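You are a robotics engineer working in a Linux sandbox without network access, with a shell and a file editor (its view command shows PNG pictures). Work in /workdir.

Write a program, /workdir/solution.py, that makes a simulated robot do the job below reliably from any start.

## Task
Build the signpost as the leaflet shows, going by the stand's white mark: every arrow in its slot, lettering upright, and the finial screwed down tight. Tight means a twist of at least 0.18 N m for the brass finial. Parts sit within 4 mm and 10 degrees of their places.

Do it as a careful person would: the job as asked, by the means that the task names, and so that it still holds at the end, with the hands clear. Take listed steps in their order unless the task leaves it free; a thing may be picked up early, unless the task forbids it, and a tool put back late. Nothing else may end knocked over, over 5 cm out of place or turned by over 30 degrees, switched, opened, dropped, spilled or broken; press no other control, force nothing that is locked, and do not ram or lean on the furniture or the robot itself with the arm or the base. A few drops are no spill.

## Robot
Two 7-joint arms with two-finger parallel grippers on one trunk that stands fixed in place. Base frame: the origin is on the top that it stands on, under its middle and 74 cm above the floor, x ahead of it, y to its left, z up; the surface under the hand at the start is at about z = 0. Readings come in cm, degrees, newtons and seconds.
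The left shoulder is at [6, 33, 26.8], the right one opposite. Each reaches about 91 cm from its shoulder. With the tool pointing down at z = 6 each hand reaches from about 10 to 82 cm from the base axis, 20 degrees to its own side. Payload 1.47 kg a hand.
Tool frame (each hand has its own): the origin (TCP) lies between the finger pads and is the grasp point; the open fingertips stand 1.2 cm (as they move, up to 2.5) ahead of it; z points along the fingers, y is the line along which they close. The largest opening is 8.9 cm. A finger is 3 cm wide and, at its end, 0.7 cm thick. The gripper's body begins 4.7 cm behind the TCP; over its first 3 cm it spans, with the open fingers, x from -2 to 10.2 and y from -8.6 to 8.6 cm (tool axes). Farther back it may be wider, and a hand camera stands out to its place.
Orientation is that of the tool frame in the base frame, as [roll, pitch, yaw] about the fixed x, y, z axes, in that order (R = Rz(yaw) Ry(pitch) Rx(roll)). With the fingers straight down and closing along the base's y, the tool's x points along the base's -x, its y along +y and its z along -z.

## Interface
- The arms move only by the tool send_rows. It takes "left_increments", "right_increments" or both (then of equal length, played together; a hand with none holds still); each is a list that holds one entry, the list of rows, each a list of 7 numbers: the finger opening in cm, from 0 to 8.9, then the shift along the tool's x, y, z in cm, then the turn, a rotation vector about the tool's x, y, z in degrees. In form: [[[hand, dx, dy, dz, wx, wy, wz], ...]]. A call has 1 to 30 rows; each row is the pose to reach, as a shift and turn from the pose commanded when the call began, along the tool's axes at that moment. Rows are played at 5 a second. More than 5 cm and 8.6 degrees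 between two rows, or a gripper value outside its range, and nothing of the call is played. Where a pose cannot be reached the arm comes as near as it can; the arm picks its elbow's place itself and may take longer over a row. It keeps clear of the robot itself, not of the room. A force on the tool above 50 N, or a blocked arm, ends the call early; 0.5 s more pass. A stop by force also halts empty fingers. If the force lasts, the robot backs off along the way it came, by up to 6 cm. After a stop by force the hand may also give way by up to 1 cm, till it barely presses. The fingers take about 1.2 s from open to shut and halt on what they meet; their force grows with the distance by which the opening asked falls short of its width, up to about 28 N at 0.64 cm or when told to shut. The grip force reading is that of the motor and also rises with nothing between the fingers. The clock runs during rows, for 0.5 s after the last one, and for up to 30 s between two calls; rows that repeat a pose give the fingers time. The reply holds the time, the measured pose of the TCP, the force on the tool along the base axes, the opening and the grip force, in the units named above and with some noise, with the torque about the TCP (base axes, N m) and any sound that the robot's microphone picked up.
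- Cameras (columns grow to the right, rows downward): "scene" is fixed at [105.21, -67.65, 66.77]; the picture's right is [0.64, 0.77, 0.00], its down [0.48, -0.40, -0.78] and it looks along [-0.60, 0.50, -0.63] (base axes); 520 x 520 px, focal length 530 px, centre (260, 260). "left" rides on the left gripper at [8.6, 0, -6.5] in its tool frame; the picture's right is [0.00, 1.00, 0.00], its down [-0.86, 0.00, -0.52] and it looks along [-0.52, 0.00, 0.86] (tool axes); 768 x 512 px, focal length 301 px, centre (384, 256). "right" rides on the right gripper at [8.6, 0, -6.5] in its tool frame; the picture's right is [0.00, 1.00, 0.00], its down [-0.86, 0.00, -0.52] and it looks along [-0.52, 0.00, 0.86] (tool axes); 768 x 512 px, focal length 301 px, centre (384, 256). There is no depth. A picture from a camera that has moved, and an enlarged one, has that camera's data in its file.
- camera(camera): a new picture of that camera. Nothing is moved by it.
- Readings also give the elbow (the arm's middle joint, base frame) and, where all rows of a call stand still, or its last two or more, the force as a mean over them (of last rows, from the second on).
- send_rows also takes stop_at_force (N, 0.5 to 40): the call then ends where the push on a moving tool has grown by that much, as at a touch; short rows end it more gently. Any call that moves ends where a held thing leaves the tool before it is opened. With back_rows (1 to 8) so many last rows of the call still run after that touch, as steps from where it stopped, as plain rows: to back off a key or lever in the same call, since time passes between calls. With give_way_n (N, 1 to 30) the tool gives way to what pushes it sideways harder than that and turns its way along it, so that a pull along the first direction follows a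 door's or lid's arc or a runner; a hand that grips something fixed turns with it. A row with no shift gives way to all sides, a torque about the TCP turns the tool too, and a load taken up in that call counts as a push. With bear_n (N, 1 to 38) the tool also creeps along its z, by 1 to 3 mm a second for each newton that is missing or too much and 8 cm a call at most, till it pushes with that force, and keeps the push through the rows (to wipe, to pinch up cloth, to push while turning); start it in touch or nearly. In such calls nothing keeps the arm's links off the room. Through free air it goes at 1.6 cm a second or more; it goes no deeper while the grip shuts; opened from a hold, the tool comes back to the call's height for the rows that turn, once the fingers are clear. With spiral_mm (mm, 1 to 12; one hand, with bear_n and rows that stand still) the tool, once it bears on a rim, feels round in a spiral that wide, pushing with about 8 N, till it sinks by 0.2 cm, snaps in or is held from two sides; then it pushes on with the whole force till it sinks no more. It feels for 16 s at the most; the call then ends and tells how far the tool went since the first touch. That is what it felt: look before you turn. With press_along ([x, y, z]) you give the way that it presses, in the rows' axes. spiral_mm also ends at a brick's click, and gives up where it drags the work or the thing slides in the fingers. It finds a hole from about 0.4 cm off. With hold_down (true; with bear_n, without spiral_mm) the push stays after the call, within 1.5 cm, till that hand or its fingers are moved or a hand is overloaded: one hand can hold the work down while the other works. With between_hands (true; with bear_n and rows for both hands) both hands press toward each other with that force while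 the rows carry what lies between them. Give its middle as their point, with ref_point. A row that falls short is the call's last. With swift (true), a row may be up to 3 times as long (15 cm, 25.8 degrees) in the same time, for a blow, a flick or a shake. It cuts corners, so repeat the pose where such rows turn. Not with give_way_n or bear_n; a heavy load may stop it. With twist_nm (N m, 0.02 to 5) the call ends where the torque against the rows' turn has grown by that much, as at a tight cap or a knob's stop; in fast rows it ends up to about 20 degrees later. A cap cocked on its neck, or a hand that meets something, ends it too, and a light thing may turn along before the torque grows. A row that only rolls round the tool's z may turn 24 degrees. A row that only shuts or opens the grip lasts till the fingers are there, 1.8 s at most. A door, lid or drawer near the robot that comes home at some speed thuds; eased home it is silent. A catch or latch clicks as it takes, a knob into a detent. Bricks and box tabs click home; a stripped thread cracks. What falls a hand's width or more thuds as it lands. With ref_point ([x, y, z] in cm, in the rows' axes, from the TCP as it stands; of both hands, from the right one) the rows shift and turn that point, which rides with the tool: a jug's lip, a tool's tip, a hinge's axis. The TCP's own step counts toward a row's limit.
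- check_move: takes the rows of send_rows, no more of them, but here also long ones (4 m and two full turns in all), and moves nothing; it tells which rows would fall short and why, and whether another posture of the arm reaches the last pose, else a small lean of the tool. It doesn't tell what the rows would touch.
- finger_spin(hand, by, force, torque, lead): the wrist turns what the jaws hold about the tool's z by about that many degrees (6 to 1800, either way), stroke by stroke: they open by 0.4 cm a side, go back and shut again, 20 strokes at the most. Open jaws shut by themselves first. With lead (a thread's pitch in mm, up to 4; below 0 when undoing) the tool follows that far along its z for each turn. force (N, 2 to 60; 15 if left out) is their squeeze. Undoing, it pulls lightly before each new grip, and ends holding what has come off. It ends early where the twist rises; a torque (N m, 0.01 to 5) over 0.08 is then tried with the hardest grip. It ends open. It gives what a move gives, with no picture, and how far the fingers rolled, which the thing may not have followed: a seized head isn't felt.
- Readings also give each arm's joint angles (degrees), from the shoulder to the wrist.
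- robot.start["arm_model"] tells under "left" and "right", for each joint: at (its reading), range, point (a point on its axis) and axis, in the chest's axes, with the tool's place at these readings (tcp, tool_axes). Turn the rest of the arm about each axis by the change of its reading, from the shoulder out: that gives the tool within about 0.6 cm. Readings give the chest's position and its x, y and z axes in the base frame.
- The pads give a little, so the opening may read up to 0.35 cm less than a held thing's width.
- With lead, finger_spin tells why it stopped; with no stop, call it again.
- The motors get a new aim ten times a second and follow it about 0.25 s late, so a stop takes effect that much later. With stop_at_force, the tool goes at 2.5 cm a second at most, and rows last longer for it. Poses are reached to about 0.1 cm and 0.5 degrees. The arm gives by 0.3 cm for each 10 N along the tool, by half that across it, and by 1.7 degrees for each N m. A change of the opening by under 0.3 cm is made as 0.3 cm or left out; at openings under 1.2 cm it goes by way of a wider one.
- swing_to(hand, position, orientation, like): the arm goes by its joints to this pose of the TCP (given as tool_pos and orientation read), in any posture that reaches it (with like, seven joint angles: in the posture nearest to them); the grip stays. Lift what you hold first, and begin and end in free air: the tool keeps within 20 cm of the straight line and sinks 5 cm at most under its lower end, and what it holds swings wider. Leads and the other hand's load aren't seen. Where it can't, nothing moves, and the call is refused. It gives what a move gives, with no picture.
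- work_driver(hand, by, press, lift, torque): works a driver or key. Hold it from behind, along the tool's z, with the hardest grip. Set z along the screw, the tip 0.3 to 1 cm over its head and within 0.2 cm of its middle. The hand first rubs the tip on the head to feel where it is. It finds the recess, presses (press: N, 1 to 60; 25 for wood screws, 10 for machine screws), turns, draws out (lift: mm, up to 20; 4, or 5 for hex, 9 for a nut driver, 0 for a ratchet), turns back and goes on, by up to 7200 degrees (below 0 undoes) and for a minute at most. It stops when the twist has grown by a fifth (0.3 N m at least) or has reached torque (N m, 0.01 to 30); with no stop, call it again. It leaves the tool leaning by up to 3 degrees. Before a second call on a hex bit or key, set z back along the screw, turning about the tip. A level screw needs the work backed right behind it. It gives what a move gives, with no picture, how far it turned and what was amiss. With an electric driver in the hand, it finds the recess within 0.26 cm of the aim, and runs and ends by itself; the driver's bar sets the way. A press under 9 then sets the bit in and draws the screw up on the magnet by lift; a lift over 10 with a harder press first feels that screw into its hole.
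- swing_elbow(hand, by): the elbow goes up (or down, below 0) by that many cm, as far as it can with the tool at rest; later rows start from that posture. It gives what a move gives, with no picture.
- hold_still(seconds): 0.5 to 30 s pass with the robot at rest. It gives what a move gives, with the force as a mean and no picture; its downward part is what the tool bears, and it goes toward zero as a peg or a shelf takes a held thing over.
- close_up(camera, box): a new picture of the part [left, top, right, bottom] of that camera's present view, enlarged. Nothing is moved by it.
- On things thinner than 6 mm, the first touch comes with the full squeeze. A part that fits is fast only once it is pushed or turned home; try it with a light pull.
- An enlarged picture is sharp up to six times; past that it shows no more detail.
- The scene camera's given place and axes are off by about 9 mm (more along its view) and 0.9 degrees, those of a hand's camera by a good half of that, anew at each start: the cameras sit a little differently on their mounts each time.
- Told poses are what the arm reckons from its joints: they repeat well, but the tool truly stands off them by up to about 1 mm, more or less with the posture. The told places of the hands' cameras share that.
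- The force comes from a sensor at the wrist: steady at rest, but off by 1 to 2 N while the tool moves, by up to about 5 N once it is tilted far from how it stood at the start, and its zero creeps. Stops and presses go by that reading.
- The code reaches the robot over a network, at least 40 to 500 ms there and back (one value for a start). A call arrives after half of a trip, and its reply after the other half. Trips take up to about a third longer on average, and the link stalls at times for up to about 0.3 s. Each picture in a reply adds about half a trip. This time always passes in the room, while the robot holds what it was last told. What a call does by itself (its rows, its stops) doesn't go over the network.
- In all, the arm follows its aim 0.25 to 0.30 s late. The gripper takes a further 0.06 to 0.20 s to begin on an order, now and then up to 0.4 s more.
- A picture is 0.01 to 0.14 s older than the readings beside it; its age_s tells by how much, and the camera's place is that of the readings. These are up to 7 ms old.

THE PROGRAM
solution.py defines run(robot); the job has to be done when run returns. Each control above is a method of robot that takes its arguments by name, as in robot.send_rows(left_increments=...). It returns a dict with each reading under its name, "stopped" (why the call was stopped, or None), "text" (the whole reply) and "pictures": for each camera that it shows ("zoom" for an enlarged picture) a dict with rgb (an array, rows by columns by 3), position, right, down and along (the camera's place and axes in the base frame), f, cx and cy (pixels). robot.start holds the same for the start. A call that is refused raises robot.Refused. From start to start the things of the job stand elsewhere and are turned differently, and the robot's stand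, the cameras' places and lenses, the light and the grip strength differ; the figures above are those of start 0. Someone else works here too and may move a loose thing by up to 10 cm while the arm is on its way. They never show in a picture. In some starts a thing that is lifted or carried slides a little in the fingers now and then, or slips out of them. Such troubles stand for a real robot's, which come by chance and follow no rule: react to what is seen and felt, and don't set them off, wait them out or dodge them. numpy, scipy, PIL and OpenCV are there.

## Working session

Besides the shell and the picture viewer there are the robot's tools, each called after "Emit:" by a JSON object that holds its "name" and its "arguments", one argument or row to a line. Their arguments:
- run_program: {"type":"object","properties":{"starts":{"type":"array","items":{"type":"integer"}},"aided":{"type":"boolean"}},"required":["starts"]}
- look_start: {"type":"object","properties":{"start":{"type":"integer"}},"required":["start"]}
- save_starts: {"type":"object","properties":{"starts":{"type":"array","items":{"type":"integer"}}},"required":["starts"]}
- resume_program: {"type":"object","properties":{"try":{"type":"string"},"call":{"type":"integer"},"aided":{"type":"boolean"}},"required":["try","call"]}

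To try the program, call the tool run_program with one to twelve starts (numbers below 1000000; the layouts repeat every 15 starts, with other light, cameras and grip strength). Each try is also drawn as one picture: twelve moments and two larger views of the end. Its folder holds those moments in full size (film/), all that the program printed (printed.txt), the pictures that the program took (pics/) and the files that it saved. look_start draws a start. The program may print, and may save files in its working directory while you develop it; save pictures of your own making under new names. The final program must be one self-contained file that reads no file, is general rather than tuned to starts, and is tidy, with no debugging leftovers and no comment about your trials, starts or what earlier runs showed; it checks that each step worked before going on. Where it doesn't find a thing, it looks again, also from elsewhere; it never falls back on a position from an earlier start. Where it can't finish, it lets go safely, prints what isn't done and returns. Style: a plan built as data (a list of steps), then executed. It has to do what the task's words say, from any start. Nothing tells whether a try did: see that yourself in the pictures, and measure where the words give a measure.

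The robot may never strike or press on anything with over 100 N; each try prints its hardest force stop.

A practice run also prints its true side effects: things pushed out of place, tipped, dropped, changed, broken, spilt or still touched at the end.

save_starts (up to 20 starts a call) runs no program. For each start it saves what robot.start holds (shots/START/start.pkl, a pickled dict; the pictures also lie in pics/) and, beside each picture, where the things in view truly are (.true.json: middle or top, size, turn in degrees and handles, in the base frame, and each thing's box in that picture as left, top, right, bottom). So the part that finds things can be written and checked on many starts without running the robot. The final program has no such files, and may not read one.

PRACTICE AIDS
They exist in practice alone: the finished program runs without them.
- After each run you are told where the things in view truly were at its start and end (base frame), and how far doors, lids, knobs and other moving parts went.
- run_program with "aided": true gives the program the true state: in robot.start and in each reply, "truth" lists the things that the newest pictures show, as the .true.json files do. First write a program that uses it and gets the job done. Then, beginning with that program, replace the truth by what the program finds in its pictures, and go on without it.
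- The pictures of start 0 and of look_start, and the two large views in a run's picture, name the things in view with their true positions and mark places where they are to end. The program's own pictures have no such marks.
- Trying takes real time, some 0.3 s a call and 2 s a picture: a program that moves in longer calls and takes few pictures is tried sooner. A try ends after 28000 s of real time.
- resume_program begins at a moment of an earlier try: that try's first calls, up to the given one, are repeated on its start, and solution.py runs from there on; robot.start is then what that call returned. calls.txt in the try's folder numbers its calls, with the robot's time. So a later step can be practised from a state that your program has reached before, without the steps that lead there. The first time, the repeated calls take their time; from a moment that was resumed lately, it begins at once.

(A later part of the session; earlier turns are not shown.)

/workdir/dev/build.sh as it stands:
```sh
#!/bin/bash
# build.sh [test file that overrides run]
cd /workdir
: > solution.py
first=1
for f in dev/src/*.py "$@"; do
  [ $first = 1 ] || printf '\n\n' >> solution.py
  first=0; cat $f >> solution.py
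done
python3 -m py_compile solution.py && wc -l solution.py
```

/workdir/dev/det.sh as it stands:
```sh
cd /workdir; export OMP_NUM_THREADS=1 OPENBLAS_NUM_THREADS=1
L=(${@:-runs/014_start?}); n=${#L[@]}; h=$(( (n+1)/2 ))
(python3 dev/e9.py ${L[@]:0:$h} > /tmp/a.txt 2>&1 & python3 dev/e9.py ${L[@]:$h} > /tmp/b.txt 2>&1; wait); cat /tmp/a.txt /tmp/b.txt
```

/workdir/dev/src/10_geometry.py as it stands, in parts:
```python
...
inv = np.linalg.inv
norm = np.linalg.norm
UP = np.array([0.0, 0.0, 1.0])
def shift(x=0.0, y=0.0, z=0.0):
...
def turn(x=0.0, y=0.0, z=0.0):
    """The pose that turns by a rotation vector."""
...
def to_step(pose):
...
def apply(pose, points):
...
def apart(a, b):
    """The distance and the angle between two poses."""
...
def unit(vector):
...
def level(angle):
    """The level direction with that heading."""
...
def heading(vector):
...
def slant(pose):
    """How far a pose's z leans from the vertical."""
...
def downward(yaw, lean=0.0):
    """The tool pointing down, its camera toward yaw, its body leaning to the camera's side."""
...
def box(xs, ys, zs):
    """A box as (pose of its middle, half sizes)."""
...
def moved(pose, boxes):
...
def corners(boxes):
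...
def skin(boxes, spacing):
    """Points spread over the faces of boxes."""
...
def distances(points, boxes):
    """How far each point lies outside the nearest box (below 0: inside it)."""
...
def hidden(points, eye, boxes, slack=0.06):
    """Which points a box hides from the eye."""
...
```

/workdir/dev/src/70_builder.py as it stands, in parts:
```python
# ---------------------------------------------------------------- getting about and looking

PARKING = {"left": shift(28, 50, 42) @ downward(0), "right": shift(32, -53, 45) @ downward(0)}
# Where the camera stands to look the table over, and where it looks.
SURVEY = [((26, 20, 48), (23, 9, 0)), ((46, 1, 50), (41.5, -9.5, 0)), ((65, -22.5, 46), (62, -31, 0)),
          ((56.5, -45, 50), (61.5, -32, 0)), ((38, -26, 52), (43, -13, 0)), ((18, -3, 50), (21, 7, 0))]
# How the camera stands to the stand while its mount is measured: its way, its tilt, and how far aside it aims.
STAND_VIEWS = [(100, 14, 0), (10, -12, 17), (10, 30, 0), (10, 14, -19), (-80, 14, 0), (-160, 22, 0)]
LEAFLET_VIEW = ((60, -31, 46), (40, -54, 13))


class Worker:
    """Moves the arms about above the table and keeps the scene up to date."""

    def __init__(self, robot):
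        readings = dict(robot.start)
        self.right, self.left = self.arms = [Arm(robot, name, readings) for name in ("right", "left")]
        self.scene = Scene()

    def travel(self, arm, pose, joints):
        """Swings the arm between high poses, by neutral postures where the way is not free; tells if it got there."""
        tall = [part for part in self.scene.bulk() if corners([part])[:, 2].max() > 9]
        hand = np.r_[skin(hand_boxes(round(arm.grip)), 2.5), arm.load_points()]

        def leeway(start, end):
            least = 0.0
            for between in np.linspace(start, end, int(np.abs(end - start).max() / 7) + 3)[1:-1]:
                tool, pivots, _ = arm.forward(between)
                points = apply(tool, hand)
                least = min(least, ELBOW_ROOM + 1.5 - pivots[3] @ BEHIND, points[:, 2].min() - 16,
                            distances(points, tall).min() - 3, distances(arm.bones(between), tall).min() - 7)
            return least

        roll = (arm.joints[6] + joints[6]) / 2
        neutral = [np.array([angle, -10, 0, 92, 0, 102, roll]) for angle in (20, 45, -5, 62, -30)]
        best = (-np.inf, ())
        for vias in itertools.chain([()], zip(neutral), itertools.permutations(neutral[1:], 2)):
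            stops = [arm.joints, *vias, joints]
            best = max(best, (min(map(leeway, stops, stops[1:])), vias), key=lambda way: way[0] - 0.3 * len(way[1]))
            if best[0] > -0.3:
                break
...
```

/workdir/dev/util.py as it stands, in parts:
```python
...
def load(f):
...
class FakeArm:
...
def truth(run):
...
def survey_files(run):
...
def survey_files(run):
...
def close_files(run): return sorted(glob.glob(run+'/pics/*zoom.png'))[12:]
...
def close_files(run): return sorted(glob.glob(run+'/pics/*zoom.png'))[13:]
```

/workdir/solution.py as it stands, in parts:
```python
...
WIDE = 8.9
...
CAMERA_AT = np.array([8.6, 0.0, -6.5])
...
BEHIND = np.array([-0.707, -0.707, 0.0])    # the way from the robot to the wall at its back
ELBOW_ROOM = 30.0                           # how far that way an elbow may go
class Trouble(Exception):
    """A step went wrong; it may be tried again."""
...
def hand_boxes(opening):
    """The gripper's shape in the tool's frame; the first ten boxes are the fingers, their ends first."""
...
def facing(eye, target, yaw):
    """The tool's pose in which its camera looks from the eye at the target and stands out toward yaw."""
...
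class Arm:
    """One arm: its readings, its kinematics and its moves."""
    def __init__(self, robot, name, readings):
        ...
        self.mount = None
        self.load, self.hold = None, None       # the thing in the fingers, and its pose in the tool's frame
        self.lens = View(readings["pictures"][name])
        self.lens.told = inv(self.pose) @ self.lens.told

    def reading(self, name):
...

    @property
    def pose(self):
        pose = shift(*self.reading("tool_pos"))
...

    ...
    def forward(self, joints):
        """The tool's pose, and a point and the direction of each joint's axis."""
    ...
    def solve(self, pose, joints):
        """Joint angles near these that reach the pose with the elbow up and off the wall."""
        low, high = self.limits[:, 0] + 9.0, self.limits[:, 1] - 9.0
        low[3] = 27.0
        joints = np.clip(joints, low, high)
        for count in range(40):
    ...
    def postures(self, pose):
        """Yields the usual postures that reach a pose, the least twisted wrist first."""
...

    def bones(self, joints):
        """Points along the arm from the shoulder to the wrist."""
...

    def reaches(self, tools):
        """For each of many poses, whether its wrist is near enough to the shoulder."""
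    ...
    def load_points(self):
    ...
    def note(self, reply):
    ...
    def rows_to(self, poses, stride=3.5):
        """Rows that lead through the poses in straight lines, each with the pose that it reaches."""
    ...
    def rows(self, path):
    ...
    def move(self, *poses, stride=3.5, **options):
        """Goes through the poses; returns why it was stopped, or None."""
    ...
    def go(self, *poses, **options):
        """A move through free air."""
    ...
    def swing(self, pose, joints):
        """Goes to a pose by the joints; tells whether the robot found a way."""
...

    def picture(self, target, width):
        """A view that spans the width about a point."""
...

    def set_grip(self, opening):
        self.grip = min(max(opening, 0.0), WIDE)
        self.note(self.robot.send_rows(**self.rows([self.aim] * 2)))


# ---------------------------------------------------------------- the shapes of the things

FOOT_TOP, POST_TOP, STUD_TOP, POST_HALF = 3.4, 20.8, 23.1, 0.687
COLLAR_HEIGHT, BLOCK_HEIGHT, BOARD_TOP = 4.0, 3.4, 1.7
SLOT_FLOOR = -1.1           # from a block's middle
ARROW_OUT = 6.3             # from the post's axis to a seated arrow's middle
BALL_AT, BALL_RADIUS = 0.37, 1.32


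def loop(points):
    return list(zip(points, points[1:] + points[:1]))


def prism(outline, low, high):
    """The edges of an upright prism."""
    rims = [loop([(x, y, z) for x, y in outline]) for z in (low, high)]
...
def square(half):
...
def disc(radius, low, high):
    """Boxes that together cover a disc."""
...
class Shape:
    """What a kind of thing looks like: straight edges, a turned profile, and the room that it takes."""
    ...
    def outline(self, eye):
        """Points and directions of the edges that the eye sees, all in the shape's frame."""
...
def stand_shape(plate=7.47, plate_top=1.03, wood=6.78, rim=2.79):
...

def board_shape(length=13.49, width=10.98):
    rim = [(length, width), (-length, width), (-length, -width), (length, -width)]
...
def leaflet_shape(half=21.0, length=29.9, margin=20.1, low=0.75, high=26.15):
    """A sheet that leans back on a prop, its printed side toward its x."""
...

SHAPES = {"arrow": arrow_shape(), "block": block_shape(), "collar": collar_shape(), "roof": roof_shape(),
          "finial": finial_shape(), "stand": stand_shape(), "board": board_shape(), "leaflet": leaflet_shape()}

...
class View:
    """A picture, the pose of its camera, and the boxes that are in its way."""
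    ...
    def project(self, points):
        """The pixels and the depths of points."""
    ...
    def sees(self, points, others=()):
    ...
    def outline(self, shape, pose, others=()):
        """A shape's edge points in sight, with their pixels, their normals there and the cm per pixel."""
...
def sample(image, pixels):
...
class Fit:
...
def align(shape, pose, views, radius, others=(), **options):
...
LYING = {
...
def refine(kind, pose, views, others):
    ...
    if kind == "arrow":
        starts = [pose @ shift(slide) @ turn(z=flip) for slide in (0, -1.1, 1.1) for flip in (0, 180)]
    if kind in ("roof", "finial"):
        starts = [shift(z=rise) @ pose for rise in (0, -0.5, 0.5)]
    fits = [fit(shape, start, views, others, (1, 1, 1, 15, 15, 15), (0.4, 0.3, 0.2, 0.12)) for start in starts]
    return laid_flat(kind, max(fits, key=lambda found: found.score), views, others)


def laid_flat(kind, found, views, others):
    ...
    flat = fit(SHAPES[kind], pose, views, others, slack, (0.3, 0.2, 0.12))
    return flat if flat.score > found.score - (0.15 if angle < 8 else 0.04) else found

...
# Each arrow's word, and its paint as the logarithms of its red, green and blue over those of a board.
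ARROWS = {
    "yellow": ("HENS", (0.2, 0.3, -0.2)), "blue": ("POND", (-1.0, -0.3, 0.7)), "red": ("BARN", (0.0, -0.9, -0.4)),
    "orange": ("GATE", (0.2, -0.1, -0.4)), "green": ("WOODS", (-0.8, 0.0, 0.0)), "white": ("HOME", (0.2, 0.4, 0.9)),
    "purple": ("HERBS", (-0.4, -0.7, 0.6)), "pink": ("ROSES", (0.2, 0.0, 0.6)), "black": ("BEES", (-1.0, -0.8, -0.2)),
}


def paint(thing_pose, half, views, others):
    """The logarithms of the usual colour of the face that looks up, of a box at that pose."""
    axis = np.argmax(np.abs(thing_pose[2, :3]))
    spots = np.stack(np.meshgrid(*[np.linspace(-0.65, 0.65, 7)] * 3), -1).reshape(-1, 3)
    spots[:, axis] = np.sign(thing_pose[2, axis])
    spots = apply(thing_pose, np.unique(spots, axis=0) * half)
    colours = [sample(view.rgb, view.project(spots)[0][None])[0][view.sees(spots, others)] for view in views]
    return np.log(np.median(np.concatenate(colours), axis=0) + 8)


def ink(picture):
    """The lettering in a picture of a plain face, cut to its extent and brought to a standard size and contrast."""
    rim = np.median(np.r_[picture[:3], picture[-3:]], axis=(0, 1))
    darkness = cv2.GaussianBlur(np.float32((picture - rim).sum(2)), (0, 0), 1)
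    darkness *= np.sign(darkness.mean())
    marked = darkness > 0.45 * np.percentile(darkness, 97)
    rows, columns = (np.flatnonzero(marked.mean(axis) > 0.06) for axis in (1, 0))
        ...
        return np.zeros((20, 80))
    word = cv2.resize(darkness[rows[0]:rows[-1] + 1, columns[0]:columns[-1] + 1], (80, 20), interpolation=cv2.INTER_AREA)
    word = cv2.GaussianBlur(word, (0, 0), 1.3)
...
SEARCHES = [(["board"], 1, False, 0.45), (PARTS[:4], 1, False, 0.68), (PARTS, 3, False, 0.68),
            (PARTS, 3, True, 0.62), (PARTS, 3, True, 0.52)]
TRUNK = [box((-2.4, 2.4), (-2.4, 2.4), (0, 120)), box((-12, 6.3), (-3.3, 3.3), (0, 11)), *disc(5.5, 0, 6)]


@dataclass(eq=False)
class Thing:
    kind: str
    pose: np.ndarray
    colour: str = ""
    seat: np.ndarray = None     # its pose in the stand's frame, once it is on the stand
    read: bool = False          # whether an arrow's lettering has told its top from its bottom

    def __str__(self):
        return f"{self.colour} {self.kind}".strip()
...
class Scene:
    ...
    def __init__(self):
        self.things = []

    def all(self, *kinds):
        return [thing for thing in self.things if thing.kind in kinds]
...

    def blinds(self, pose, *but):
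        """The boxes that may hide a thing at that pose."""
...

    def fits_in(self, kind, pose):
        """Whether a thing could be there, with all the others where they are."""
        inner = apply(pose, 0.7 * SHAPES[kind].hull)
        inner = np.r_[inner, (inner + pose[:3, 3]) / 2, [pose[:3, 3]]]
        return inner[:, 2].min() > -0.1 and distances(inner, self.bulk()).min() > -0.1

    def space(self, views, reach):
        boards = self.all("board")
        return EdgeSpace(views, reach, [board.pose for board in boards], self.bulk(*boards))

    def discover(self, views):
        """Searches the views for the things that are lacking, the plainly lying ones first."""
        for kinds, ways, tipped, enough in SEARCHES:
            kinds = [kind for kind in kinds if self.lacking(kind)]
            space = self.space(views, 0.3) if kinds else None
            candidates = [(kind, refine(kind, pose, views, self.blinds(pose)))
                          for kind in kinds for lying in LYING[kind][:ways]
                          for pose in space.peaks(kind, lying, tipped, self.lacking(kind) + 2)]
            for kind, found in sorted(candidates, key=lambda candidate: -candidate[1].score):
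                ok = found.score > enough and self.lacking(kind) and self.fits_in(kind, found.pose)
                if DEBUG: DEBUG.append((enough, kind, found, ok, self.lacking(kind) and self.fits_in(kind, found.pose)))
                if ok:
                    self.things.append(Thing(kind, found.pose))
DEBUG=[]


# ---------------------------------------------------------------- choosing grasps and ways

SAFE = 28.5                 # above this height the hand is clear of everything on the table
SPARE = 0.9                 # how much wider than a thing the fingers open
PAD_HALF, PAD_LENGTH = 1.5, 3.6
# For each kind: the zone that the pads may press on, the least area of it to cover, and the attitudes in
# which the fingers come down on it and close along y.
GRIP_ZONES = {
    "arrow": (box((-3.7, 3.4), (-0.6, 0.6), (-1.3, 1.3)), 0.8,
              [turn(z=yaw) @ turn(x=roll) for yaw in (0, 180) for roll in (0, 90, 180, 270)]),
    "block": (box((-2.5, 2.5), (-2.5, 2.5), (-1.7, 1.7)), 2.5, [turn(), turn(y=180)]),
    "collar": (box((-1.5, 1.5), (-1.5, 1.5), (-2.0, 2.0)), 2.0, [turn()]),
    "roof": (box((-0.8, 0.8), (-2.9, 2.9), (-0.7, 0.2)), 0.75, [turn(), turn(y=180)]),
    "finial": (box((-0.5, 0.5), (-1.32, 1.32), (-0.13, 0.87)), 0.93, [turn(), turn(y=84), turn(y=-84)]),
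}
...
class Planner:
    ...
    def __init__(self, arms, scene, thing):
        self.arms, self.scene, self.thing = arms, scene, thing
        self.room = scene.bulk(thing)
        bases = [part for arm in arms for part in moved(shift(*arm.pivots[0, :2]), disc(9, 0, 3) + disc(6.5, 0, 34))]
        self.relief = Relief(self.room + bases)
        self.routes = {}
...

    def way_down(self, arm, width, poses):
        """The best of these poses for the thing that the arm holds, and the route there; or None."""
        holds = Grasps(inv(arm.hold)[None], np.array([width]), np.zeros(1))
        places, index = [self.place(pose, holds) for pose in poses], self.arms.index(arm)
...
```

View /workdir/dev/a.png

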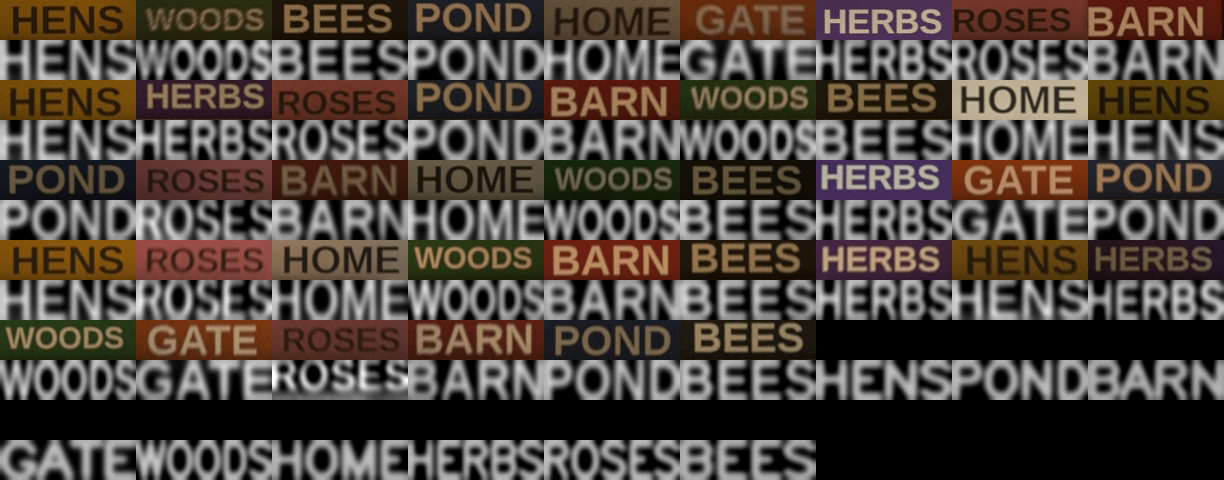

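```bash
cd /workdir && cat > dev/ed.py <<'EOF'
import glob
def F(n): return glob.glob(f'/workdir/dev/src/{n}_*.py')[0]
def sub(n,a,b,new):
    p=F(n); s=open(p).read(); i=s.index(a); j=s.index(b,i+1) if b else len(s); open(p,'w').write(s[:i]+new+s[j:])
def rep(n,a,b):
    p=F(n); s=open(p).read(); assert a in s,a; open(p,'w').write(s.replace(a,b))
EOF
git mv -k x y 2>/dev/null; mv dev/src/70_builder.py dev/src/70_worker.py; python3 - <<'EOF'
import sys; sys.path.insert(0,'/workdir/dev')
from ed import *
sub(48,'ARROWS = {','def ink(','''ARROWS = {
    "yellow": ("HENS", (0.41, 0.47, -0.16)), "blue": ("POND", (-0.92, -0.33, 0.58)),
    "red": ("BARN", (0.17, -0.47, -0.15)), "orange": ("GATE", (0.38, 0.01, -0.2)),
    "green": ("WOODS", (-0.78, -0.04, -0.19)), "white": ("HOME", (0.32, 0.51, 0.86)),
    "purple": ("HERBS", (-0.4, -0.52, 0.45)), "pink": ("ROSES", (0.4, 0.22, 0.73)),
    "black": ("BEES", (-0.93, -0.74, -0.36)),
}


def paint(pose, half, views, others):
    """The logarithms of the usual colour on the upper face of a box."""
    axis = np.argmax(np.abs(pose[2, :3]))
    spots = np.stack(np.meshgrid(*[np.linspace(-0.65, 0.65, 7)] * 3), -1).reshape(-1, 3)
    spots[:, axis] = np.sign(pose[2, axis])
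    spots = apply(pose, np.unique(spots, axis=0) * half)
    colours = [sample(view.rgb, view.project(spots)[0][None])[0][view.sees(spots, others)] for view in views]
    return np.log(np.median(np.concatenate([[[128] * 3], *colours]), axis=0) + 8)


''')
sub(48,'    rim = np.median','    marked =','''    grey = cv2.GaussianBlur(np.float32(picture.sum(2)), (0, 0), 1)
    grey *= np.sign(grey[8:-8].mean() - np.median(np.c_[grey[8:-8, :4], grey[8:-8, -4:]]))
    grey -= np.percentile(grey, 12, axis=1, keepdims=True)
''')
rep(48,'darkness > 0.45 * np.percentile(darkness, 97)','grey > 0.45 * np.percentile(grey, 97)')
rep(48,'cv2.resize(darkness[','cv2.resize(grey[')
rep(45,'''        starts = [pose @ shift(slide) @ turn(z=flip) for slide in (0, -1.1, 1.1) for flip in (0, 180)]
''','''        starts = [pose @ shift(slide) @ turn(z=flip) for slide in (0, -0.5, 0.5, -1.1, 1.1) for flip in (0, 180)]
''')
rep(45,'''    fits = [fit(shape, start, views, others, (1, 1, 1, 15, 15, 15), (0.4, 0.3, 0.2, 0.12)) for start in starts]
    return laid_flat(kind, max(fits, key=lambda found: found.score), views, others)
''','''    best = Fit(pose, 0.0, 0, None)
    for count, start in enumerate(starts):
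        found = fit(shape, start, views, others, (1, 1, 1, 15, 15, 15), (0.4, 0.3, 0.2, 0.12))
        best = found if found.score > best.score else best
        if count and not 0.33 < best.score < 0.82:
            break
    return laid_flat(kind, best, views, others)
''')
rep(45,'flat.score > found.score - (0.15 if angle < 8 else 0.04)','flat.score > found.score - (0.15 if angle < 8 or kind == "finial" else 0.04)')
sub(50,'@dataclass(eq=False)','    def __str__','''@dataclass(eq=False)
class Thing:
    kind: str
    pose: np.ndarray
    sure: bool = True           # whether its pose is beyond doubt, an arrow's top and bottom included
    colour: str = ""
    seat: np.ndarray = None     # its pose in the stand's frame, once it is on the stand

''')
rep(50,'''        self.things = []
''','''        self.things = []
        self.mirages = []       # what looked like a part, but was none when seen closely
''')
rep(50,'''    @property
    def stand(self):''','''    def loose(self, *kinds):
        return [thing for thing in self.all(*kinds) if thing.seat is None]

    @property
    def stand(self):''')
rep(50,'''(PARTS, 3, True, 0.62), (PARTS, 3, True, 0.52)]''','''(PARTS, 3, True, 0.6), (PARTS, 3, True, 0.42)]''')
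sub(50,'    def fits_in(',None,'''    def fits_in(self, kind, pose):
        """Whether a thing could be there, with all the others where they are."""
        if any(mirage.kind == kind and norm(mirage.at - pose[:3, 3]) < 1.5 for mirage in self.mirages):
            return False
        inner = apply(pose, 0.7 * SHAPES[kind].hull)
        inner = np.r_[inner, (inner + pose[:3, 3]) / 2, [pose[:3, 3]]]
        return inner[:, 2].min() > -0.1 and distances(inner, self.bulk()).min() > -0.1

    def confirm(self, thing, views, radius=0.5):
        """Fits a thing that was seen before; returns the fit."""
        others = self.blinds(thing.pose, thing)
        if thing.kind not in PARTS:
            return align(thing.shape, thing.pose, views, radius, others, slack=(0.3, 0.3, 0.05, 0.05, 0.05, 1.5),
                         reaches=(0.4, 0.3, 0.2, 0.12))
        found = align(thing.shape, thing.pose, views, radius, others, slack=(0.3, 0.3, 0.3, 3, 3, 3))
        return found if thing.seat is not None else laid_flat(thing.kind, found, views, others)

    def discover(self, views):
        """Searches the views for the things that are lacking, the plainly lying ones first."""
        for kinds, ways, tipped, enough in SEARCHES:
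            kinds, boards = [kind for kind in kinds if self.lacking(kind)], self.all("board")
            if not kinds:
                continue
            space = EdgeSpace(views, 0.3, [board.pose for board in boards], self.bulk(*boards))
            candidates = [(kind, refine(kind, pose, views, self.blinds(pose)))
                          for kind in kinds for lying in LYING[kind][:ways]
                          for pose in space.peaks(kind, lying, tipped, self.lacking(kind) + len(self.mirages) + 2)]
            for kind, found in sorted(candidates, key=lambda candidate: -candidate[1].score):
                if found.score > enough and self.lacking(kind) and self.fits_in(kind, found.pose):
                    plain = kind != "arrow" and found.score > 0.72 and slant(found.pose) < 1
                    self.things.append(Thing(kind, found.pose, sure=plain or kind == "board"))

    def name_arrows(self, views):
        """Gives the arrows that have no colour yet those that are left over."""
        arrows = [arrow for arrow in self.all("arrow") if not arrow.colour]
        colours = [colour for colour in ARROWS if all(arrow.colour != colour for arrow in self.all("arrow"))]
        wood = np.mean([paint(*moved(board.pose, board.shape.bulk)[0], views, self.bulk(board))
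                        for board in self.all("board")], axis=0)
        paints = [paint(arrow.pose, (4.7, 0.6, 1.3), views, self.blinds(arrow.pose, arrow)) - wood for arrow in arrows]
        gaps = np.array([[norm(seen - ARROWS[colour][1]) for colour in colours] for seen in paints])
        for row, column in zip(*linear_sum_assignment(gaps)) if arrows else ():
            arrows[row].colour = colours[column]

    def settle(self, thing, views):
        """Makes sure of a part from close views; an arrow's word tells its top from its bottom."""
        others = self.blinds(thing.pose, thing)
        found = refine(thing.kind, thing.pose, views, others)
        if found.score < 0.58:
            return
        thing.pose, thing.sure = found.pose, True
        if thing.kind == "arrow":
            margin = uprightness(ARROWS[thing.colour][0], thing.pose, views, others)
            thing.pose, thing.sure = thing.pose @ turn(x=180 * (margin < 0)), abs(margin) > 0.3
''')
# arms
rep(20,'''        self.lens.told = inv(self.pose) @ self.lens.told
''','''        self.lens.told, self.lens.arm = inv(self.pose) @ self.lens.told, self
        self.neighbour = []                     # the room that the other arm takes while it is parked
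''')
rep(20,'''        low[3] = 27.0
''','''        low[:4], high[:3] = (-105, -75, -80, 27), (105, 100, 80)
''')
sub(20,'    def bones(','    def reaches(','''    def links(self, joints):
        """The ends of the arm's links from the shoulder to the wrist."""
        pivots = self.forward(joints)[1]
        return [(pivots[a], pivots[b]) for a, b in ((1, 3), (3, 5), (5, 6))]

    def bulk(self, joints):
        """The room that the arm takes, as boxes."""
        boxes = moved(self.forward(joints)[0], hand_boxes(WIDE))
        for start, end in [(self.pivots[0] * [1, 1, 0], self.pivots[0]), *self.links(joints)]:
            pose = shift(*start) @ turn(z=heading(end - start)) @ turn(y=np.degrees(np.arccos(unit(end - start)[2])))
            boxes += moved(pose, [box((-5.5, 5.5), (-5.5, 5.5), (-3, norm(end - start) + 4))])
        return boxes

    def leeway(self, joints, room):
        """By how much the arm's links keep off the boxes and the other arm, and its hand off the robot."""
        bones = np.concatenate([np.linspace(*ends, 7) for ends in self.links(joints)])
        hand = apply(self.forward(joints)[0], corners(hand_boxes(3.0)[10:]))
        return min(distances(bones, room).min() - 7.5, distances(bones, self.neighbour).min() - 9.5,
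                   distances(hand, self.neighbour + TRUNK).min() - 2.5)

    def follow(self, poses, joints, room):
        """The posture at the last of the poses, if the arm can go through them clear of the boxes; else None."""
        for pose in poses:
            joints = self.solve(pose, joints)
            if joints is None or self.leeway(joints, room) < 0:
                return None
        return joints

''')
rep(50,'''TRUNK = [box((-2.4, 2.4), (-2.4, 2.4), (0, 120)), box((-12, 6.3), (-3.3, 3.3), (0, 11)), *disc(5.5, 0, 6)]
''','')
rep(30,'''SHAPES = {''','''TRUNK = [box((-2.4, 2.4), (-2.4, 2.4), (0, 120)), box((-12, 6.3), (-3.3, 3.3), (0, 11)), *disc(5.5, 0, 6)]
SHAPES = {''')
rep(30,'''def board_shape(''','''def tip_shape(length=5.0):
    """The upper end of the stand's post, in the stand's frame."""
    low = POST_TOP - length
    edges = [edge for edge in prism(square(POST_HALF), low, POST_TOP) if max(edge[0][2], edge[1][2]) > low]
    return Shape(edges, [box((-POST_HALF, POST_HALF), (-POST_HALF, POST_HALF), (low, POST_TOP))],
                 [(0.3, POST_TOP), (0.3, STUD_TOP - 0.14)], [(0.3, POST_TOP), (0.3, STUD_TOP - 0.14)], spacing=0.1)


def board_shape(''')
rep(30,'''"stand": stand_shape(), "board": board_shape(), "leaflet": leaflet_shape()}''','''"stand": stand_shape(), "tip": tip_shape(), "board": board_shape(),
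          "leaflet": leaflet_shape()}''')
rep(20,'''    def set_grip(self, opening):
        self.grip = min(max(opening, 0.0), WIDE)
        self.note(self.robot.send_rows(**self.rows([self.aim] * 2)))
''','''    def set_grip(self, opening):
        self.grip = min(max(opening, 0.0), WIDE)
        self.note(self.robot.send_rows(**self.rows([self.aim] * 3)))

    def can_go(self, *poses):
        reply = self.robot.check_move(**self.rows(self.rows_to(poses)))
        return f"{self.name} hand would fall short" not in reply["text"]

    def ease_down(self, pose, point):
        """Comes down to a pose till a point in the tool's frame is exactly over its place."""
        aim = pose
        for _ in range(4):
            self.go(shift(z=1.0) @ aim, aim, stride=0.5)
            miss = (apply(pose, point) - apply(self.pose, point)) * [1, 1, 0]
            twist = to_step(pose @ inv(self.pose))[3:]
            if norm(miss) < 0.013 and norm(twist) < 0.5:
                break
            pivot = shift(*apply(aim, point))
            aim = shift(*miss) @ pivot @ turn(*twist * (norm(twist) > 0.3)) @ inv(pivot) @ aim
''')
rep(60,'''        self.room = scene.bulk(thing)
        bases''','''        self.room = scene.tall(thing)
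        bases''')
rep(60,"Relief(self.room + bases)","Relief(scene.bulk(thing) + bases)")
rep(50,'''    def blinds(self''','''    def tall(self, *but):
        """The boxes that an arm's links might meet."""
        return [part for part in self.bulk(*but) if corners([part])[:, 2].max() > 6.5]

    def blinds(self''')
rep(60,'''    def way_down(self, arm, width, poses):
        """The best of these poses for the thing that the arm holds, and the route there; or None."""
        holds = Grasps(inv(arm.hold)[None], np.array([width]), np.zeros(1))''','''    def way_down(self, arm, poses):
        """The route that takes the thing in the arm's fingers to the best of the poses, or None."""
        holds = Grasps(inv(arm.hold)[None], np.array([arm.span]), np.zeros(1))''')
rep(20,'''        self.load, self.hold = None, None       # the thing in the fingers, and its pose in the tool's frame
''','''        self.load = None                        # the thing in the fingers,
        self.hold, self.span = None, 0.0        # its pose in the tool's frame, and its width between them
''')
open(F(70),'w').write('''# ---------------------------------------------------------------- getting about and looking

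PARKING = {"left": shift(28, 52, 42) @ downward(0), "right": shift(32, -53, 45) @ downward(0)}
# Where the camera stands to look the table over, and where it looks; and how both shift for a second look.
SURVEY = [((26, 20, 48), (23, 9, 0)), ((46, 1, 50), (41.5, -9.5, 0)), ((65, -22.5, 46), (62, -31, 0)),
          ((56.5, -45, 50), (61.5, -32, 0)), ((38, -26, 52), (43, -13, 0)), ((18, -3, 50), (21, 7, 0))]
SURVEY_SHIFTS = [(0, 0, 0), (7, -7, -3), (-2, 7, 6)]
LEAFLET_VIEW = np.array([(60, -31, 46), (40, -54, 13)])
# How the camera stands to the stand while its mount is measured: its way, its tilt, and how far aside it aims.
STAND_VIEWS = [(100, 14, 0), (10, -12, 17), (10, 30, 0), (10, 14, -19), (-80, 14, 0), (-160, 22, 0)]


class Astray(Trouble):
    """A thing is not where it was last seen."""


class Worker:
    """Moves the arms about above the table and keeps the scene up to date."""

    def __init__(self, robot):
        readings = dict(robot.start)
        self.right, self.left = self.arms = [Arm(robot, name, readings) for name in ("right", "left")]
        for arm, other in itertools.permutations(self.arms):
            arm.neighbour = other.bulk(next(other.postures(PARKING[other.name])))
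        self.scene = Scene()

    def travel(self, arm, pose, joints):
        """Swings the arm between high poses, by neutral postures where the way is not free; tells if it got there."""
        tall, hand = self.scene.tall(arm.load), np.r_[skin(hand_boxes(round(arm.opening)), 2.5), arm.load_points()]

        def leeway(start, end):
            least = 0.0
            for between in np.linspace(start, end, int(np.abs(end - start).max() / 7) + 3)[1:-1]:
                tool, pivots, _ = arm.forward(between)
                points = apply(tool, hand)
                least = min(least, ELBOW_ROOM + 1.5 - pivots[3] @ BEHIND, points[:, 2].min() - 16,
                            distances(points, tall).min() - 3, arm.leeway(between, tall))
            return least

        roll = (arm.joints[6] + joints[6]) / 2
        neutral = [np.array([angle, -10, 0, 92, 0, 102, roll]) for angle in (20, 45, -5, 62, -30)]
        ways, refusals = [], 0
        for vias in itertools.chain([()], zip(neutral), itertools.permutations(neutral[1:], 2)):
            stops = [arm.joints, *vias, joints]
            ways.append((min(map(leeway, stops, stops[1:])), vias))
            if ways[-1][0] > -0.3:
                if arm.swing_by(vias, pose, joints):
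                    return True
                refusals += 1
                if refusals == 2:
                    return False
        room, vias = max(ways, key=lambda way: way[0] - 0.3 * len(way[1]))
        return room > -3 and arm.swing_by(vias, pose, joints)

    def park(self, arm):
        pose = PARKING[arm.name]
        if apart(arm.aim, pose)[0] > 1 and not self.travel(arm, pose, next(arm.postures(pose))):
            raise Trouble(f"the {arm.name} arm finds no way to its parking place")

    def ready(self, arm):
        """Gets the other arm out of the way, and this one's camera measured."""
        self.park(self.left if arm is self.right else self.right)
        if arm.mount is None and self.scene.stand:
            middle = self.scene.stand.at + 10 * UP
            views = [self.look(arm, middle + 38 * (turn(z=yaw) @ turn(y=tilt))[:3, 2], middle, 36, yaw, aside)
                     for yaw, tilt, aside in np.add(STAND_VIEWS, [heading(middle - arm.pivots[1]), 0, 0])]
            pose = calibrate(arm, views, self.scene.stand.pose, self.scene.blinds(shift(*middle), self.scene.stand))
            if pose is None:
                raise Astray("the views of the stand don't agree")
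            self.scene.put_stand(pose)

    def aim_camera(self, arm, eye, target, yaw):
        """Brings the camera to the eye, looking at the target, with the hand high; tells whether it could."""
        tall = self.scene.tall(arm.load)
        for twist in (0, 30, -30, 60, -60, 100, -100, 140, -140, 180):
            pose = facing(eye, target, yaw + twist)
            hand = apply(pose, np.r_[corners(hand_boxes(WIDE)), arm.load_points()])
            pose = shift(z=max(SAFE - hand[:, 2].min(), 0)) @ pose
            if norm(hand[:, :2], axis=1).min() > 8 and arm.reaches(pose):
                for joints in arm.postures(pose):
                    if arm.leeway(joints, tall) > 1:
                        return self.travel(arm, pose, joints)
        return False

    def look(self, arm, eye, target, width, yaw, aside=0.0):
        """A view of the target from the eye, or from as near to it as the arm gets; the camera may aim aside."""
        inward = unit((arm.pivots[1] - eye) * [1, 1, 0])
        if any(self.aim_camera(arm, eye + pull * inward, target + aside * level(yaw + 90), yaw)
               for pull in (0, 5, 10, 16, 23, -8)):
            return arm.picture(target, width)
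        raise Trouble(f"the {arm.name} camera can't be brought to look at {target.round()}")

    def close_views(self, thing, earlier):
        """Two new slanting views of a part from different sides, the first one on its lettering if it has any."""
        arm, views, blinds = self.right, [], self.scene.blinds(thing.pose, thing)
        surface = apply(thing.pose, thing.shape.points)
        eyes = [thing.at + 39 * UP + reach * level(way) for way in range(0, 360, 30) for reach in (14, 26, 40)]

        def merit(eye):
            way = unit(eye - thing.at)
            worth = -4 * hidden(surface, eye, blinds).mean() - norm((eye - arm.aim[:3, 3])[:2]) / 150
            worth -= sum(norm(eye - view.pose[:3, 3]) < 8 for view in earlier)
            if views:
                return worth + min(norm(way - unit(views[0].pose[:3, 3] - thing.at)), 0.7)
            return worth + 2 * min(abs(way @ thing.pose[:3, 1]), 0.65) * (thing.kind == "arrow") + 0.5 * way[2]

        for _ in range(2):
            if any(self.aim_camera(arm, eye, thing.at, heading(eye - thing.at))
                   for eye in sorted(eyes, key=merit, reverse=True)):
                views.append(arm.picture(thing.at, 30))
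        return views

    def examine(self, views):
        """Looks closely at the parts that are in doubt, and forgets those that prove to be none."""
        scene, close = self.scene, []
        scene.name_arrows(views)
        for thing in sorted(scene.all(*PARTS), key=lambda thing: thing.at[1] - thing.at[0]):
            for attempt in range(3):
                if attempt and not thing.sure:
                    close += self.close_views(thing, close)
                showing = [view for view in close if view.sees(apply(thing.pose, thing.shape.hull)).all()]
                if not thing.sure and len(showing) > 1:
                    scene.settle(thing, showing)
            if not thing.sure:
                scene.things.remove(thing)
                scene.mirages.append(thing)

    def find_stand(self, views):
        scene = self.scene
        found = scene.confirm(scene.stand, views) if scene.stand else None
        if found and found.score > 0.6:
            return scene.put_stand(found.pose)
        rough = next(EdgeSpace(views, 0.45).peaks("stand", LYING["stand"][0], False, 1), None)
        if rough is None:
            raise Astray("the stand is not to be seen")
        scene.things += [] if scene.stand else [Thing("stand", rough)]
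        scene.put_stand(rough)
        if self.right.mount is not None:
            scene.put_stand(scene.confirm(scene.stand, views, 1.0).pose)

    def survey(self):
        """Looks the table over, and again from elsewhere, till every thing is found."""
        arm, scene = self.right, self.scene
        self.park(self.left)
        if not arm.load:
            arm.set_grip(WIDE)
        for offset in np.array(SURVEY_SHIFTS):
            views = [self.look(arm, eye + offset, target + offset * [1, 1, 0], 78, 45) for eye, target in SURVEY]
            self.find_stand(views)
            facing_leaflet = self.look(arm, *LEAFLET_VIEW, 72, 45)
            self.ready(arm)
            for thing in scene.loose("leaflet", "board", *PARTS):
                if thing not in (self.left.load, arm.load):
                    found = scene.confirm(thing, [facing_leaflet, *views])
                    thing.pose = found.pose
                    if found.score < 0.55:
                        scene.things.remove(thing)
            if not scene.all("leaflet"):
                scene.things.append(Thing("leaflet", find_leaflet([facing_leaflet, *views], LEAFLET_VIEW[1]).pose))
            scene.mirages = []
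            for _ in range(3):
                mirages = len(scene.mirages)
                scene.discover(views)
                self.examine(views)
                if len(scene.mirages) == mirages:
                    break
            if not any(map(scene.lacking, COUNTS)):
                return
''')
rep(20,'''    def picture(self''','''    def swing_by(self, vias, pose, joints):
        return all(self.swing(self.forward(via)[0], via) for via in vias) and self.swing(pose, joints)

    def picture(self''')
EOF
cat > dev/src/80_builder.py <<'EOF'
# ---------------------------------------------------------------- handling the parts

GUARD = {"stop_at_force": 7}                        # among the things, every move ends at a touch
FEEL = {"stop_at_force": 3, "stride": 0.12}         # a slow move that is meant to touch
HOVER = 0.5                                         # how far above its entry a part is lined up
# Where a part is pushed off to try again, in cm, when it meets a rim instead of its opening.
NUDGES = [(0, 0), (0, 0), (0.05, 0), (-0.05, 0), (0, 0.05), (0, -0.05)]


def entry_height(step):
    """How far above its seat a part enters its slot or meets what goes through it."""
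    if step.kind == "arrow":
        return BLOCK_HEIGHT / 2 - SLOT_FLOOR
    top = STUD_TOP if step.kind in ("roof", "finial") else POST_TOP
    return top - step.height - lowest(step.kind, turn())


def nearest_alike(kind, pose, to):
    """Of the poses that look the same as this one, the one that is turned least from another."""
    return max((pose @ alike for alike in SYMMETRIES[kind]), key=lambda twin: np.sum(twin[:3, :3] * to[:3, :3]))


class Builder(Worker):
    """Takes the parts to their places."""

    def planner(self, thing):
        return Planner(self.arms, self.scene, thing)

    def check_stand(self, view):
        found = self.scene.confirm(self.scene.stand, [view], 0.8)
        log("stand", round(found.score, 2), found.count, to_step(inv(self.scene.stand.pose) @ found.pose))
        if found.count > 80 and found.score < 0.5:
            raise Astray("the stand has been moved")
        return found

    def check_hold(self, arm, view):
        """Measures how the load sits in the fingers."""
        thing, expected = arm.load, arm.pose @ arm.hold
        if abs(arm.opening + 0.1 - arm.span) > 0.45:
            raise Astray(f"the {thing} is no longer in the fingers")
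        across = np.abs(arm.hold[1, :3]) > 0.7
        slack = np.r_[np.where(across, 0.1, 0.5), np.where(across | (thing.kind == "finial"), 4, 0.7)]
        found = fit(thing.shape, expected, [view], slack=slack, reaches=(0.25, 0.15, 0.1, 0.06))
        if found.score < 0.6:
            for x, z, tilt in itertools.product((-0.6, 0, 0.6), (-0.5, 0, 0.5, 1.0), (-12, 0, 12)):
                start = arm.pose @ shift(x, 0, z + 1) @ turn(y=tilt) @ shift(z=-1) @ arm.hold
                other = fit(thing.shape, start, [view], slack=slack, reaches=(0.4, 0.25, 0.15, 0.1, 0.06))
                found = other if other.score > found.score + 0.03 else found
        log("hold", thing, round(found.score, 2), found.count, to_step(inv(expected) @ found.pose))
        arm.hold = inv(arm.pose) @ found.pose

    def approach(self, arm, route):
        """Brings the hand to the high end of a route that it can follow."""
        if not self.travel(arm, route.high, route.joints) or not arm.can_go(route.above, route.near, route.tool):
            raise Trouble(f"the {arm.name} arm can't get there")

    def fetch(self, thing, leg):
        arm, route = leg.arm, leg.route
        grasp = inv(thing.pose) @ route.tool
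        arm.set_grip(WIDE)
        self.approach(arm, route)
        views = [arm.picture(thing.at, 50)]
        self.check_stand(views[0])
        arm.set_grip(leg.width + SPARE)
        arm.go(route.above, **GUARD)
        views.append(arm.picture(thing.at, 16))
        found = self.scene.confirm(thing, views)
        log("sight", thing, round(found.score, 2), found.count, to_step(inv(thing.pose) @ found.pose))
        if found.score < 0.5:
            raise Astray(f"the {thing} is not where it was")
        thing.pose = found.pose
        tool = thing.pose @ grasp
        near = tool @ inv(route.tool) @ route.near
        arm.go(near, tool, **GUARD)
        arm.set_grip(0)
        arm.load, arm.hold, arm.span = thing, inv(arm.pose) @ thing.pose, leg.width
        arm.go(near, route.above, route.high, stride=2)
        self.check_hold(arm, arm.picture(apply(arm.pose, arm.hold[:3, 3]), 12))

    def let_go(self, arm, route):
        """Opens the fingers, draws the hand up and sees where the load has come to rest."""
        thing = arm.load
        thing.pose = arm.pose @ arm.hold
        arm.set_grip(arm.span + SPARE)
        arm.load = None
        arm.go(shift(z=route.above[2, 3] - arm.aim[2, 3]) @ arm.aim, **GUARD)
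        found = self.scene.confirm(thing, [arm.picture(thing.at, 16)], 0.3)
        log("left", thing, round(found.score, 2), found.count, to_step(inv(thing.pose) @ found.pose))
        arm.go(route.high, **GUARD)
        return found

    def set_down(self, arm, pose):
        """Sets the load down on the table or a board."""
        thing = arm.load
        route = self.planner(thing).way_down(arm, [pose])
        if route is None:
            raise Trouble(f"there is no way to set the {thing} down")
        pose = route.tool @ arm.hold
        self.approach(arm, route)
        arm.go(route.above, route.near, **GUARD)
        self.check_hold(arm, arm.picture(apply(arm.pose, arm.hold[:3, 3]), 12))
        arm.ease_down(shift(z=HOVER) @ pose @ inv(arm.hold), arm.hold[:3, 3])
        arm.move(shift(z=-HOVER - 0.4) @ arm.aim, **FEEL)
        found = self.let_go(arm, route)
        if found.score < 0.5:
            raise Astray(f"the {thing} did not stay as it was set down")
        thing.pose = found.pose

    def sighting_poses(self, arm, planner, hover, socket):
        """Two poses beside and above the hover pose from which the camera sees the socket well."""
        points = np.r_[skin(hand_boxes(arm.span), 0.8), apply(arm.hold, skin(arm.load.shape.bulk, 0.5))]
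        blinds = hand_boxes(arm.span)[:10] + moved(arm.hold, arm.load.shape.bulk)
        sights = {}
        for way in range(0, 360, 30):
            path = np.array([shift(*share * 4.5 * level(way)) @ hover for share in np.linspace(0, 1, 6)])
            if planner.relief.margins(path, points).min() > 1:
                sights[way] = len(arm.lens.outline(socket.shape, inv(path[-1]) @ socket.pose, blinds)[0])
        pairs = sorted(itertools.combinations(sights, 2), reverse=True,
                       key=lambda ways: min(map(sights.get, ways)) * self.baseline(hover, socket, ways))
        return [shift(*4.5 * level(way)) @ hover for way in (pairs[0] if pairs else sights)]

    @staticmethod
    def baseline(hover, socket, ways):
        sight = unit(apply(hover, CAMERA_AT) - apply(socket.pose, socket.shape.hull).mean(0))
        return norm(np.cross(level(ways[0]) - level(ways[1]), sight)) ** 0.5

    def line_up(self, arm, step, socket, views, nudge):
        """Brings the load exactly over its opening, as the views and one more picture show it."""
        thing, rise = arm.load, shift(z=entry_height(step) + HOVER)
        inner = Step("block", step.height - SLOT_FLOOR - 1.3).seat if thing.kind == "arrow" else np.eye(4)
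        point = [-4.5 * (thing.kind == "arrow"), 0, lowest(thing.kind, turn())]
        for looks in (1, 0):
            others = self.scene.blinds(socket.pose, thing, socket, self.scene.stand)
            others += moved(self.scene.stand.pose, SHAPES["stand"].solids) * (thing.kind == "arrow")
            found = fit(socket.shape, socket.pose, views, others, (0.2, 0.2, 0.1, 0.1, 0.1, 2), (0.25, 0.15, 0.1, 0.06))
            log("socket", round(found.score, 2), found.count, to_step(inv(socket.pose) @ found.pose))
            socket.pose = found.pose
            frame = nearest_alike("block", socket.pose, self.scene.stand.pose) @ inv(inner)
            seat = nearest_alike(thing.kind, frame @ step.seat, arm.pose @ arm.hold)
            seat = shift(*seat[:3, 3]) @ upright(seat)
            arm.ease_down(shift(*nudge) @ rise @ seat @ inv(arm.hold), apply(arm.hold, point))
            if looks:
                views.append(self.sight(arm, socket, apply(arm.pose @ arm.hold, point)))
        return seat

    def sight(self, arm, socket, opening):
        """A view of the socket's opening and the load, which also tells how the load sits."""
        middle = apply(arm.pose, arm.hold[:3, 3])
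        view = arm.picture(0.7 * opening + 0.3 * middle, 11 + 1.2 * norm(middle - opening))
        self.check_hold(arm, view)
        view.blinds += moved(arm.pose @ arm.hold, arm.load.shape.bulk)
        return view

    def mount(self, arm, step):
        """Puts the load in its place on the stand."""
        thing, scene = arm.load, self.scene
        planner = self.planner(thing)
        route = planner.way_down(arm, [scene.stand.pose @ step.seat])
        if route is None:
            raise Trouble(f"the {thing} can't be put in its place as it is held")
        self.approach(arm, route)
        view = arm.picture(scene.stand.at + 10 * UP, 45)
        view.blinds += moved(arm.pose @ arm.hold, thing.shape.bulk)
        self.check_stand(view)
        socket = Thing("tip", scene.stand.pose)
        if thing.kind == "arrow":
            socket = min(scene.all("block"), key=lambda block: norm(block.at - scene.stand.at - step.height * UP))
        entry = entry_height(step)
        opening = apply(route.tool @ arm.hold, [-4.5 * (thing.kind == "arrow"), 0, lowest(thing.kind, turn()) + entry])
        over = shift(z=entry + (3.3 if thing.kind in ("collar", "block") else 1.5)) @ route.tool
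        arm.go(over, **GUARD)
        views = []
        for pose in self.sighting_poses(arm, planner, over, socket):
            arm.go(over, pose)
            views.append(self.sight(arm, socket, opening))
        arm.go(over)
        for nudge in NUDGES:
            seat = self.line_up(arm, step, socket, views, nudge)
            if not arm.move(shift(z=-HOVER - 0.5) @ arm.aim, **FEEL):
                break
            log("RIM", (arm.pose @ arm.hold)[2, 3] - seat[2, 3] - entry)
            if thing.kind == "finial":
                break
        else:
            raise Trouble(f"the {thing} won't go in")
        if thing.kind == "finial":
            return self.screw(arm, route)
        left = (arm.aim @ arm.hold)[2, 3] - seat[2, 3]
        if not arm.move(shift(z=0.5 - left) @ arm.aim, **GUARD):
            arm.move(shift(z=-0.9) @ arm.aim, **FEEL)
        log("SEATED", (arm.pose @ arm.hold)[2, 3] - seat[2, 3])
        thing.seat = inv(scene.stand.pose) @ seat
        found = self.let_go(arm, route)
        thing.pose, thing.seat = found.pose, inv(scene.stand.pose) @ found.pose

    def perform(self, step):
        """Brings a part to its place, setting it down on the way where it needs a new grasp."""
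        scene = self.scene
        things = [thing for thing in scene.loose(step.kind) if thing.colour == step.colour]
        thing = min(things, key=lambda thing: norm(thing.at - scene.stand.at))
        while thing.seat is None:
            seat = scene.stand.pose @ step.seat
            planner = self.planner(thing)
            leg = planner.next_leg(seat)
            log("====", step, planner.cost)
            self.ready(leg.arm)
            self.fetch(thing, leg)
            if leg.goal is seat:
                self.mount(leg.arm, step)
            else:
                self.set_down(leg.arm, leg.goal)
EOF
cat >> dev/src/10_geometry.py <<'EOF'


def upright(pose):
    """The turn that is nearest to a pose's and has its z along the vertical, up or down."""
    return turn(z=heading(pose[:3, 0])) @ turn(x=180 * (pose[2, 2] < 0))
EOF
cat > dev/t_plan.py <<'EOF'
"""offline: plan the whole build on saved scenes"""
import sys; sys.path.insert(0,'/workdir/dev'); sys.path.insert(0,'/workdir')
from util import *
from solution import *
np.set_printoptions(suppress=True,linewidth=200,precision=1)
class R: pass
for run in sys.argv[1:]:
    r=R(); r.start=pickle.load(open(f"shots/{int(run.split('start')[1])%15}/start.pkl",'rb')); w=Builder(r)
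    w.scene,w.right.mount=pickle.load(open(f'dev/scenes/{run}.pkl','rb')); sc=w.scene; print('##',run)
    for step in make_plan():
        things=[t for t in sc.loose(step.kind) if t.colour==step.colour]
        if not things: print(step,'MISSING'); continue
        th=min(things,key=lambda t:norm(t.at-sc.stand.at)); seat=sc.stand.pose@step.seat; line=f'{step.colour or step.kind} {th.at}'
        for k in range(4):
            t0=time.time(); p=w.planner(th); leg=p.next_leg(seat)
            if leg is None: line+=f' NO WAY {time.time()-t0:.0f}s'; break
            T=leg.route.tool; lean=np.degrees(np.arctan2(T[2,0],-T[2,2]))
            line+=f' | {leg.arm.name[0]} c{p.cost:.1f} lean{-lean:.0f} {time.time()-t0:.0f}s'
            if leg.goal is seat: break
            th.pose=leg.goal; line+=f' to{th.at}/{slant(th.pose):.0f}'
        th.pose,th.seat=seat,step.seat
        if os.environ.get('V') or k or leg is None or p.cost>5 or leg.arm.name=='left': print(line,flush=True)
EOF
cat > dev/e9.py <<'EOF'
import sys; sys.path.insert(0,'/workdir/dev'); sys.path.insert(0,'/workdir')
from util import *
from solution import *
np.set_printoptions(suppress=True,linewidth=200,precision=1)
for run in sys.argv[1:]:
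    A,B,Lf=survey_files(run); arm=FakeArm(); th=truth(run) if os.path.exists(run+'/truth.pkl') else []
    sv=[View(load(f),arm) for f in A]; cv=[View(load(f),arm) for f in B]; t0=time.time()
    st=calibrate(arm,cv,next(EdgeSpace(sv,.45).peaks('stand',LYING['stand'][0],False,1)))
    sc=Scene(); sc.things.append(Thing('stand',st))
    lf=find_leaflet([View(load(Lf),arm)]+sv,LEAFLET_VIEW[1]); sc.things.append(Thing('leaflet',lf.pose))
    sc.discover(sv); sc.name_arrows(sv); line=''; C=[View(load(f),arm) for f in close_files(run)]
    for p in sc.all(*PARTS):
        sh=[v for v in C if v.sees(apply(p.pose,p.shape.hull)).all()]
        if not p.sure and len(sh)>1:
            sc.settle(p,sh)
            if not p.sure: line+=f' UNSURE {p}{p.at}'
        T=[t for t in th if p.kind in t['name']]
        if not T: line+=f' {p}?{p.at}/{slant(p.pose):.0f}'; continue
        t=min(T,key=lambda t:norm(t['centre']-p.at)); d=norm(t['centre']-p.at)
        if d>.25 or (p.kind=='arrow' and abs((heading(p.pose[:3,0])-t['yaw']+180)%360-180)>5) or abs(slant(p.pose)-t['tilt'])>3: line+=f" {p}!{p.at-t['centre']}/{slant(p.pose):.0f}vs{t['tilt']}"
    print(run[5:],f'{time.time()-t0:.0f}s',line,'| lack',{k:sc.lacking(k) for k in COUNTS if sc.lacking(k)},flush=True)
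    pickle.dump((sc,arm.mount),open(f'dev/scenes/{run[5:]}.pkl','wb'))
EOF
dev/build.sh && bash dev/det.sh && V=1 python3 dev/t_plan.py 014_start1
```

```text
1856 solution.py
014_start0 10s  finial?[14.6 -1.7  3. ]/83 | lack {}
014_start1 7s  | lack {}
014_start2 13s  UNSURE orange arrow[32.2 14.3  3. ] orange arrow![-0.   0.3 -0. ]/0vs0 finial?[3.9 6.4 1.2]/81 | lack {}
014_start3 8s  | lack {}
014_start4 7s  finial?[1.3 7.7 1.2]/82 | lack {}
014_start5 12s  finial?[-26.7  17.2   1.7]/0 | lack {}
014_start6 10s  finial?[5.2 8.4 3.4]/0 | lack {}
014_start7 8s  finial?[15.1 -3.1  2.8]/83 | lack {}
## 014_start1
collar [ 62.3 -21.2   3.7] | r c2.2 lean38 1s
block [ 55.9 -27.5   3.4] | r c1.5 lean38 1s
yellow [18.4  3.5  3. ] | r c2.8 lean15 2s
blue [ 68.1 -32.3   3. ] | r c2.1 lean-30 0s
red [28.4  9.1  3. ] | r c2.5 lean-22 0s
block [29.7 -2.7  3.4] | r c1.2 lean37 1s
orange [31.1 15.4  3. ] | r c1.1 lean-22 0s
green [ 60.8 -39.6   3. ] | r c1.1 lean-22 0s
block [38.2  7.9  3.4] | r c1.0 lean37 1s
white [ 55.6 -45.1   3. ] | r c1.1 lean-22 0s
purple [ 72.5 -27.1   3. ] | r c1.1 lean-22 0s
block [ 49.5 -33.9   3.4] | r c0.1 lean0 1s
pink [23.9  7.1  3. ] | r c1.1 lean-22 0s
black [ 66.4 -36.4   3. ] | r c1.1 lean-22 0s
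roof [19.4 -9.8  2.4] | r c2.4 lean8 0s
finial [12.6  0.7  3.3] | r c4.0 lean8 2s to[25.1  8.8  3.4]/0 | r c0.0 lean-0 1s
```

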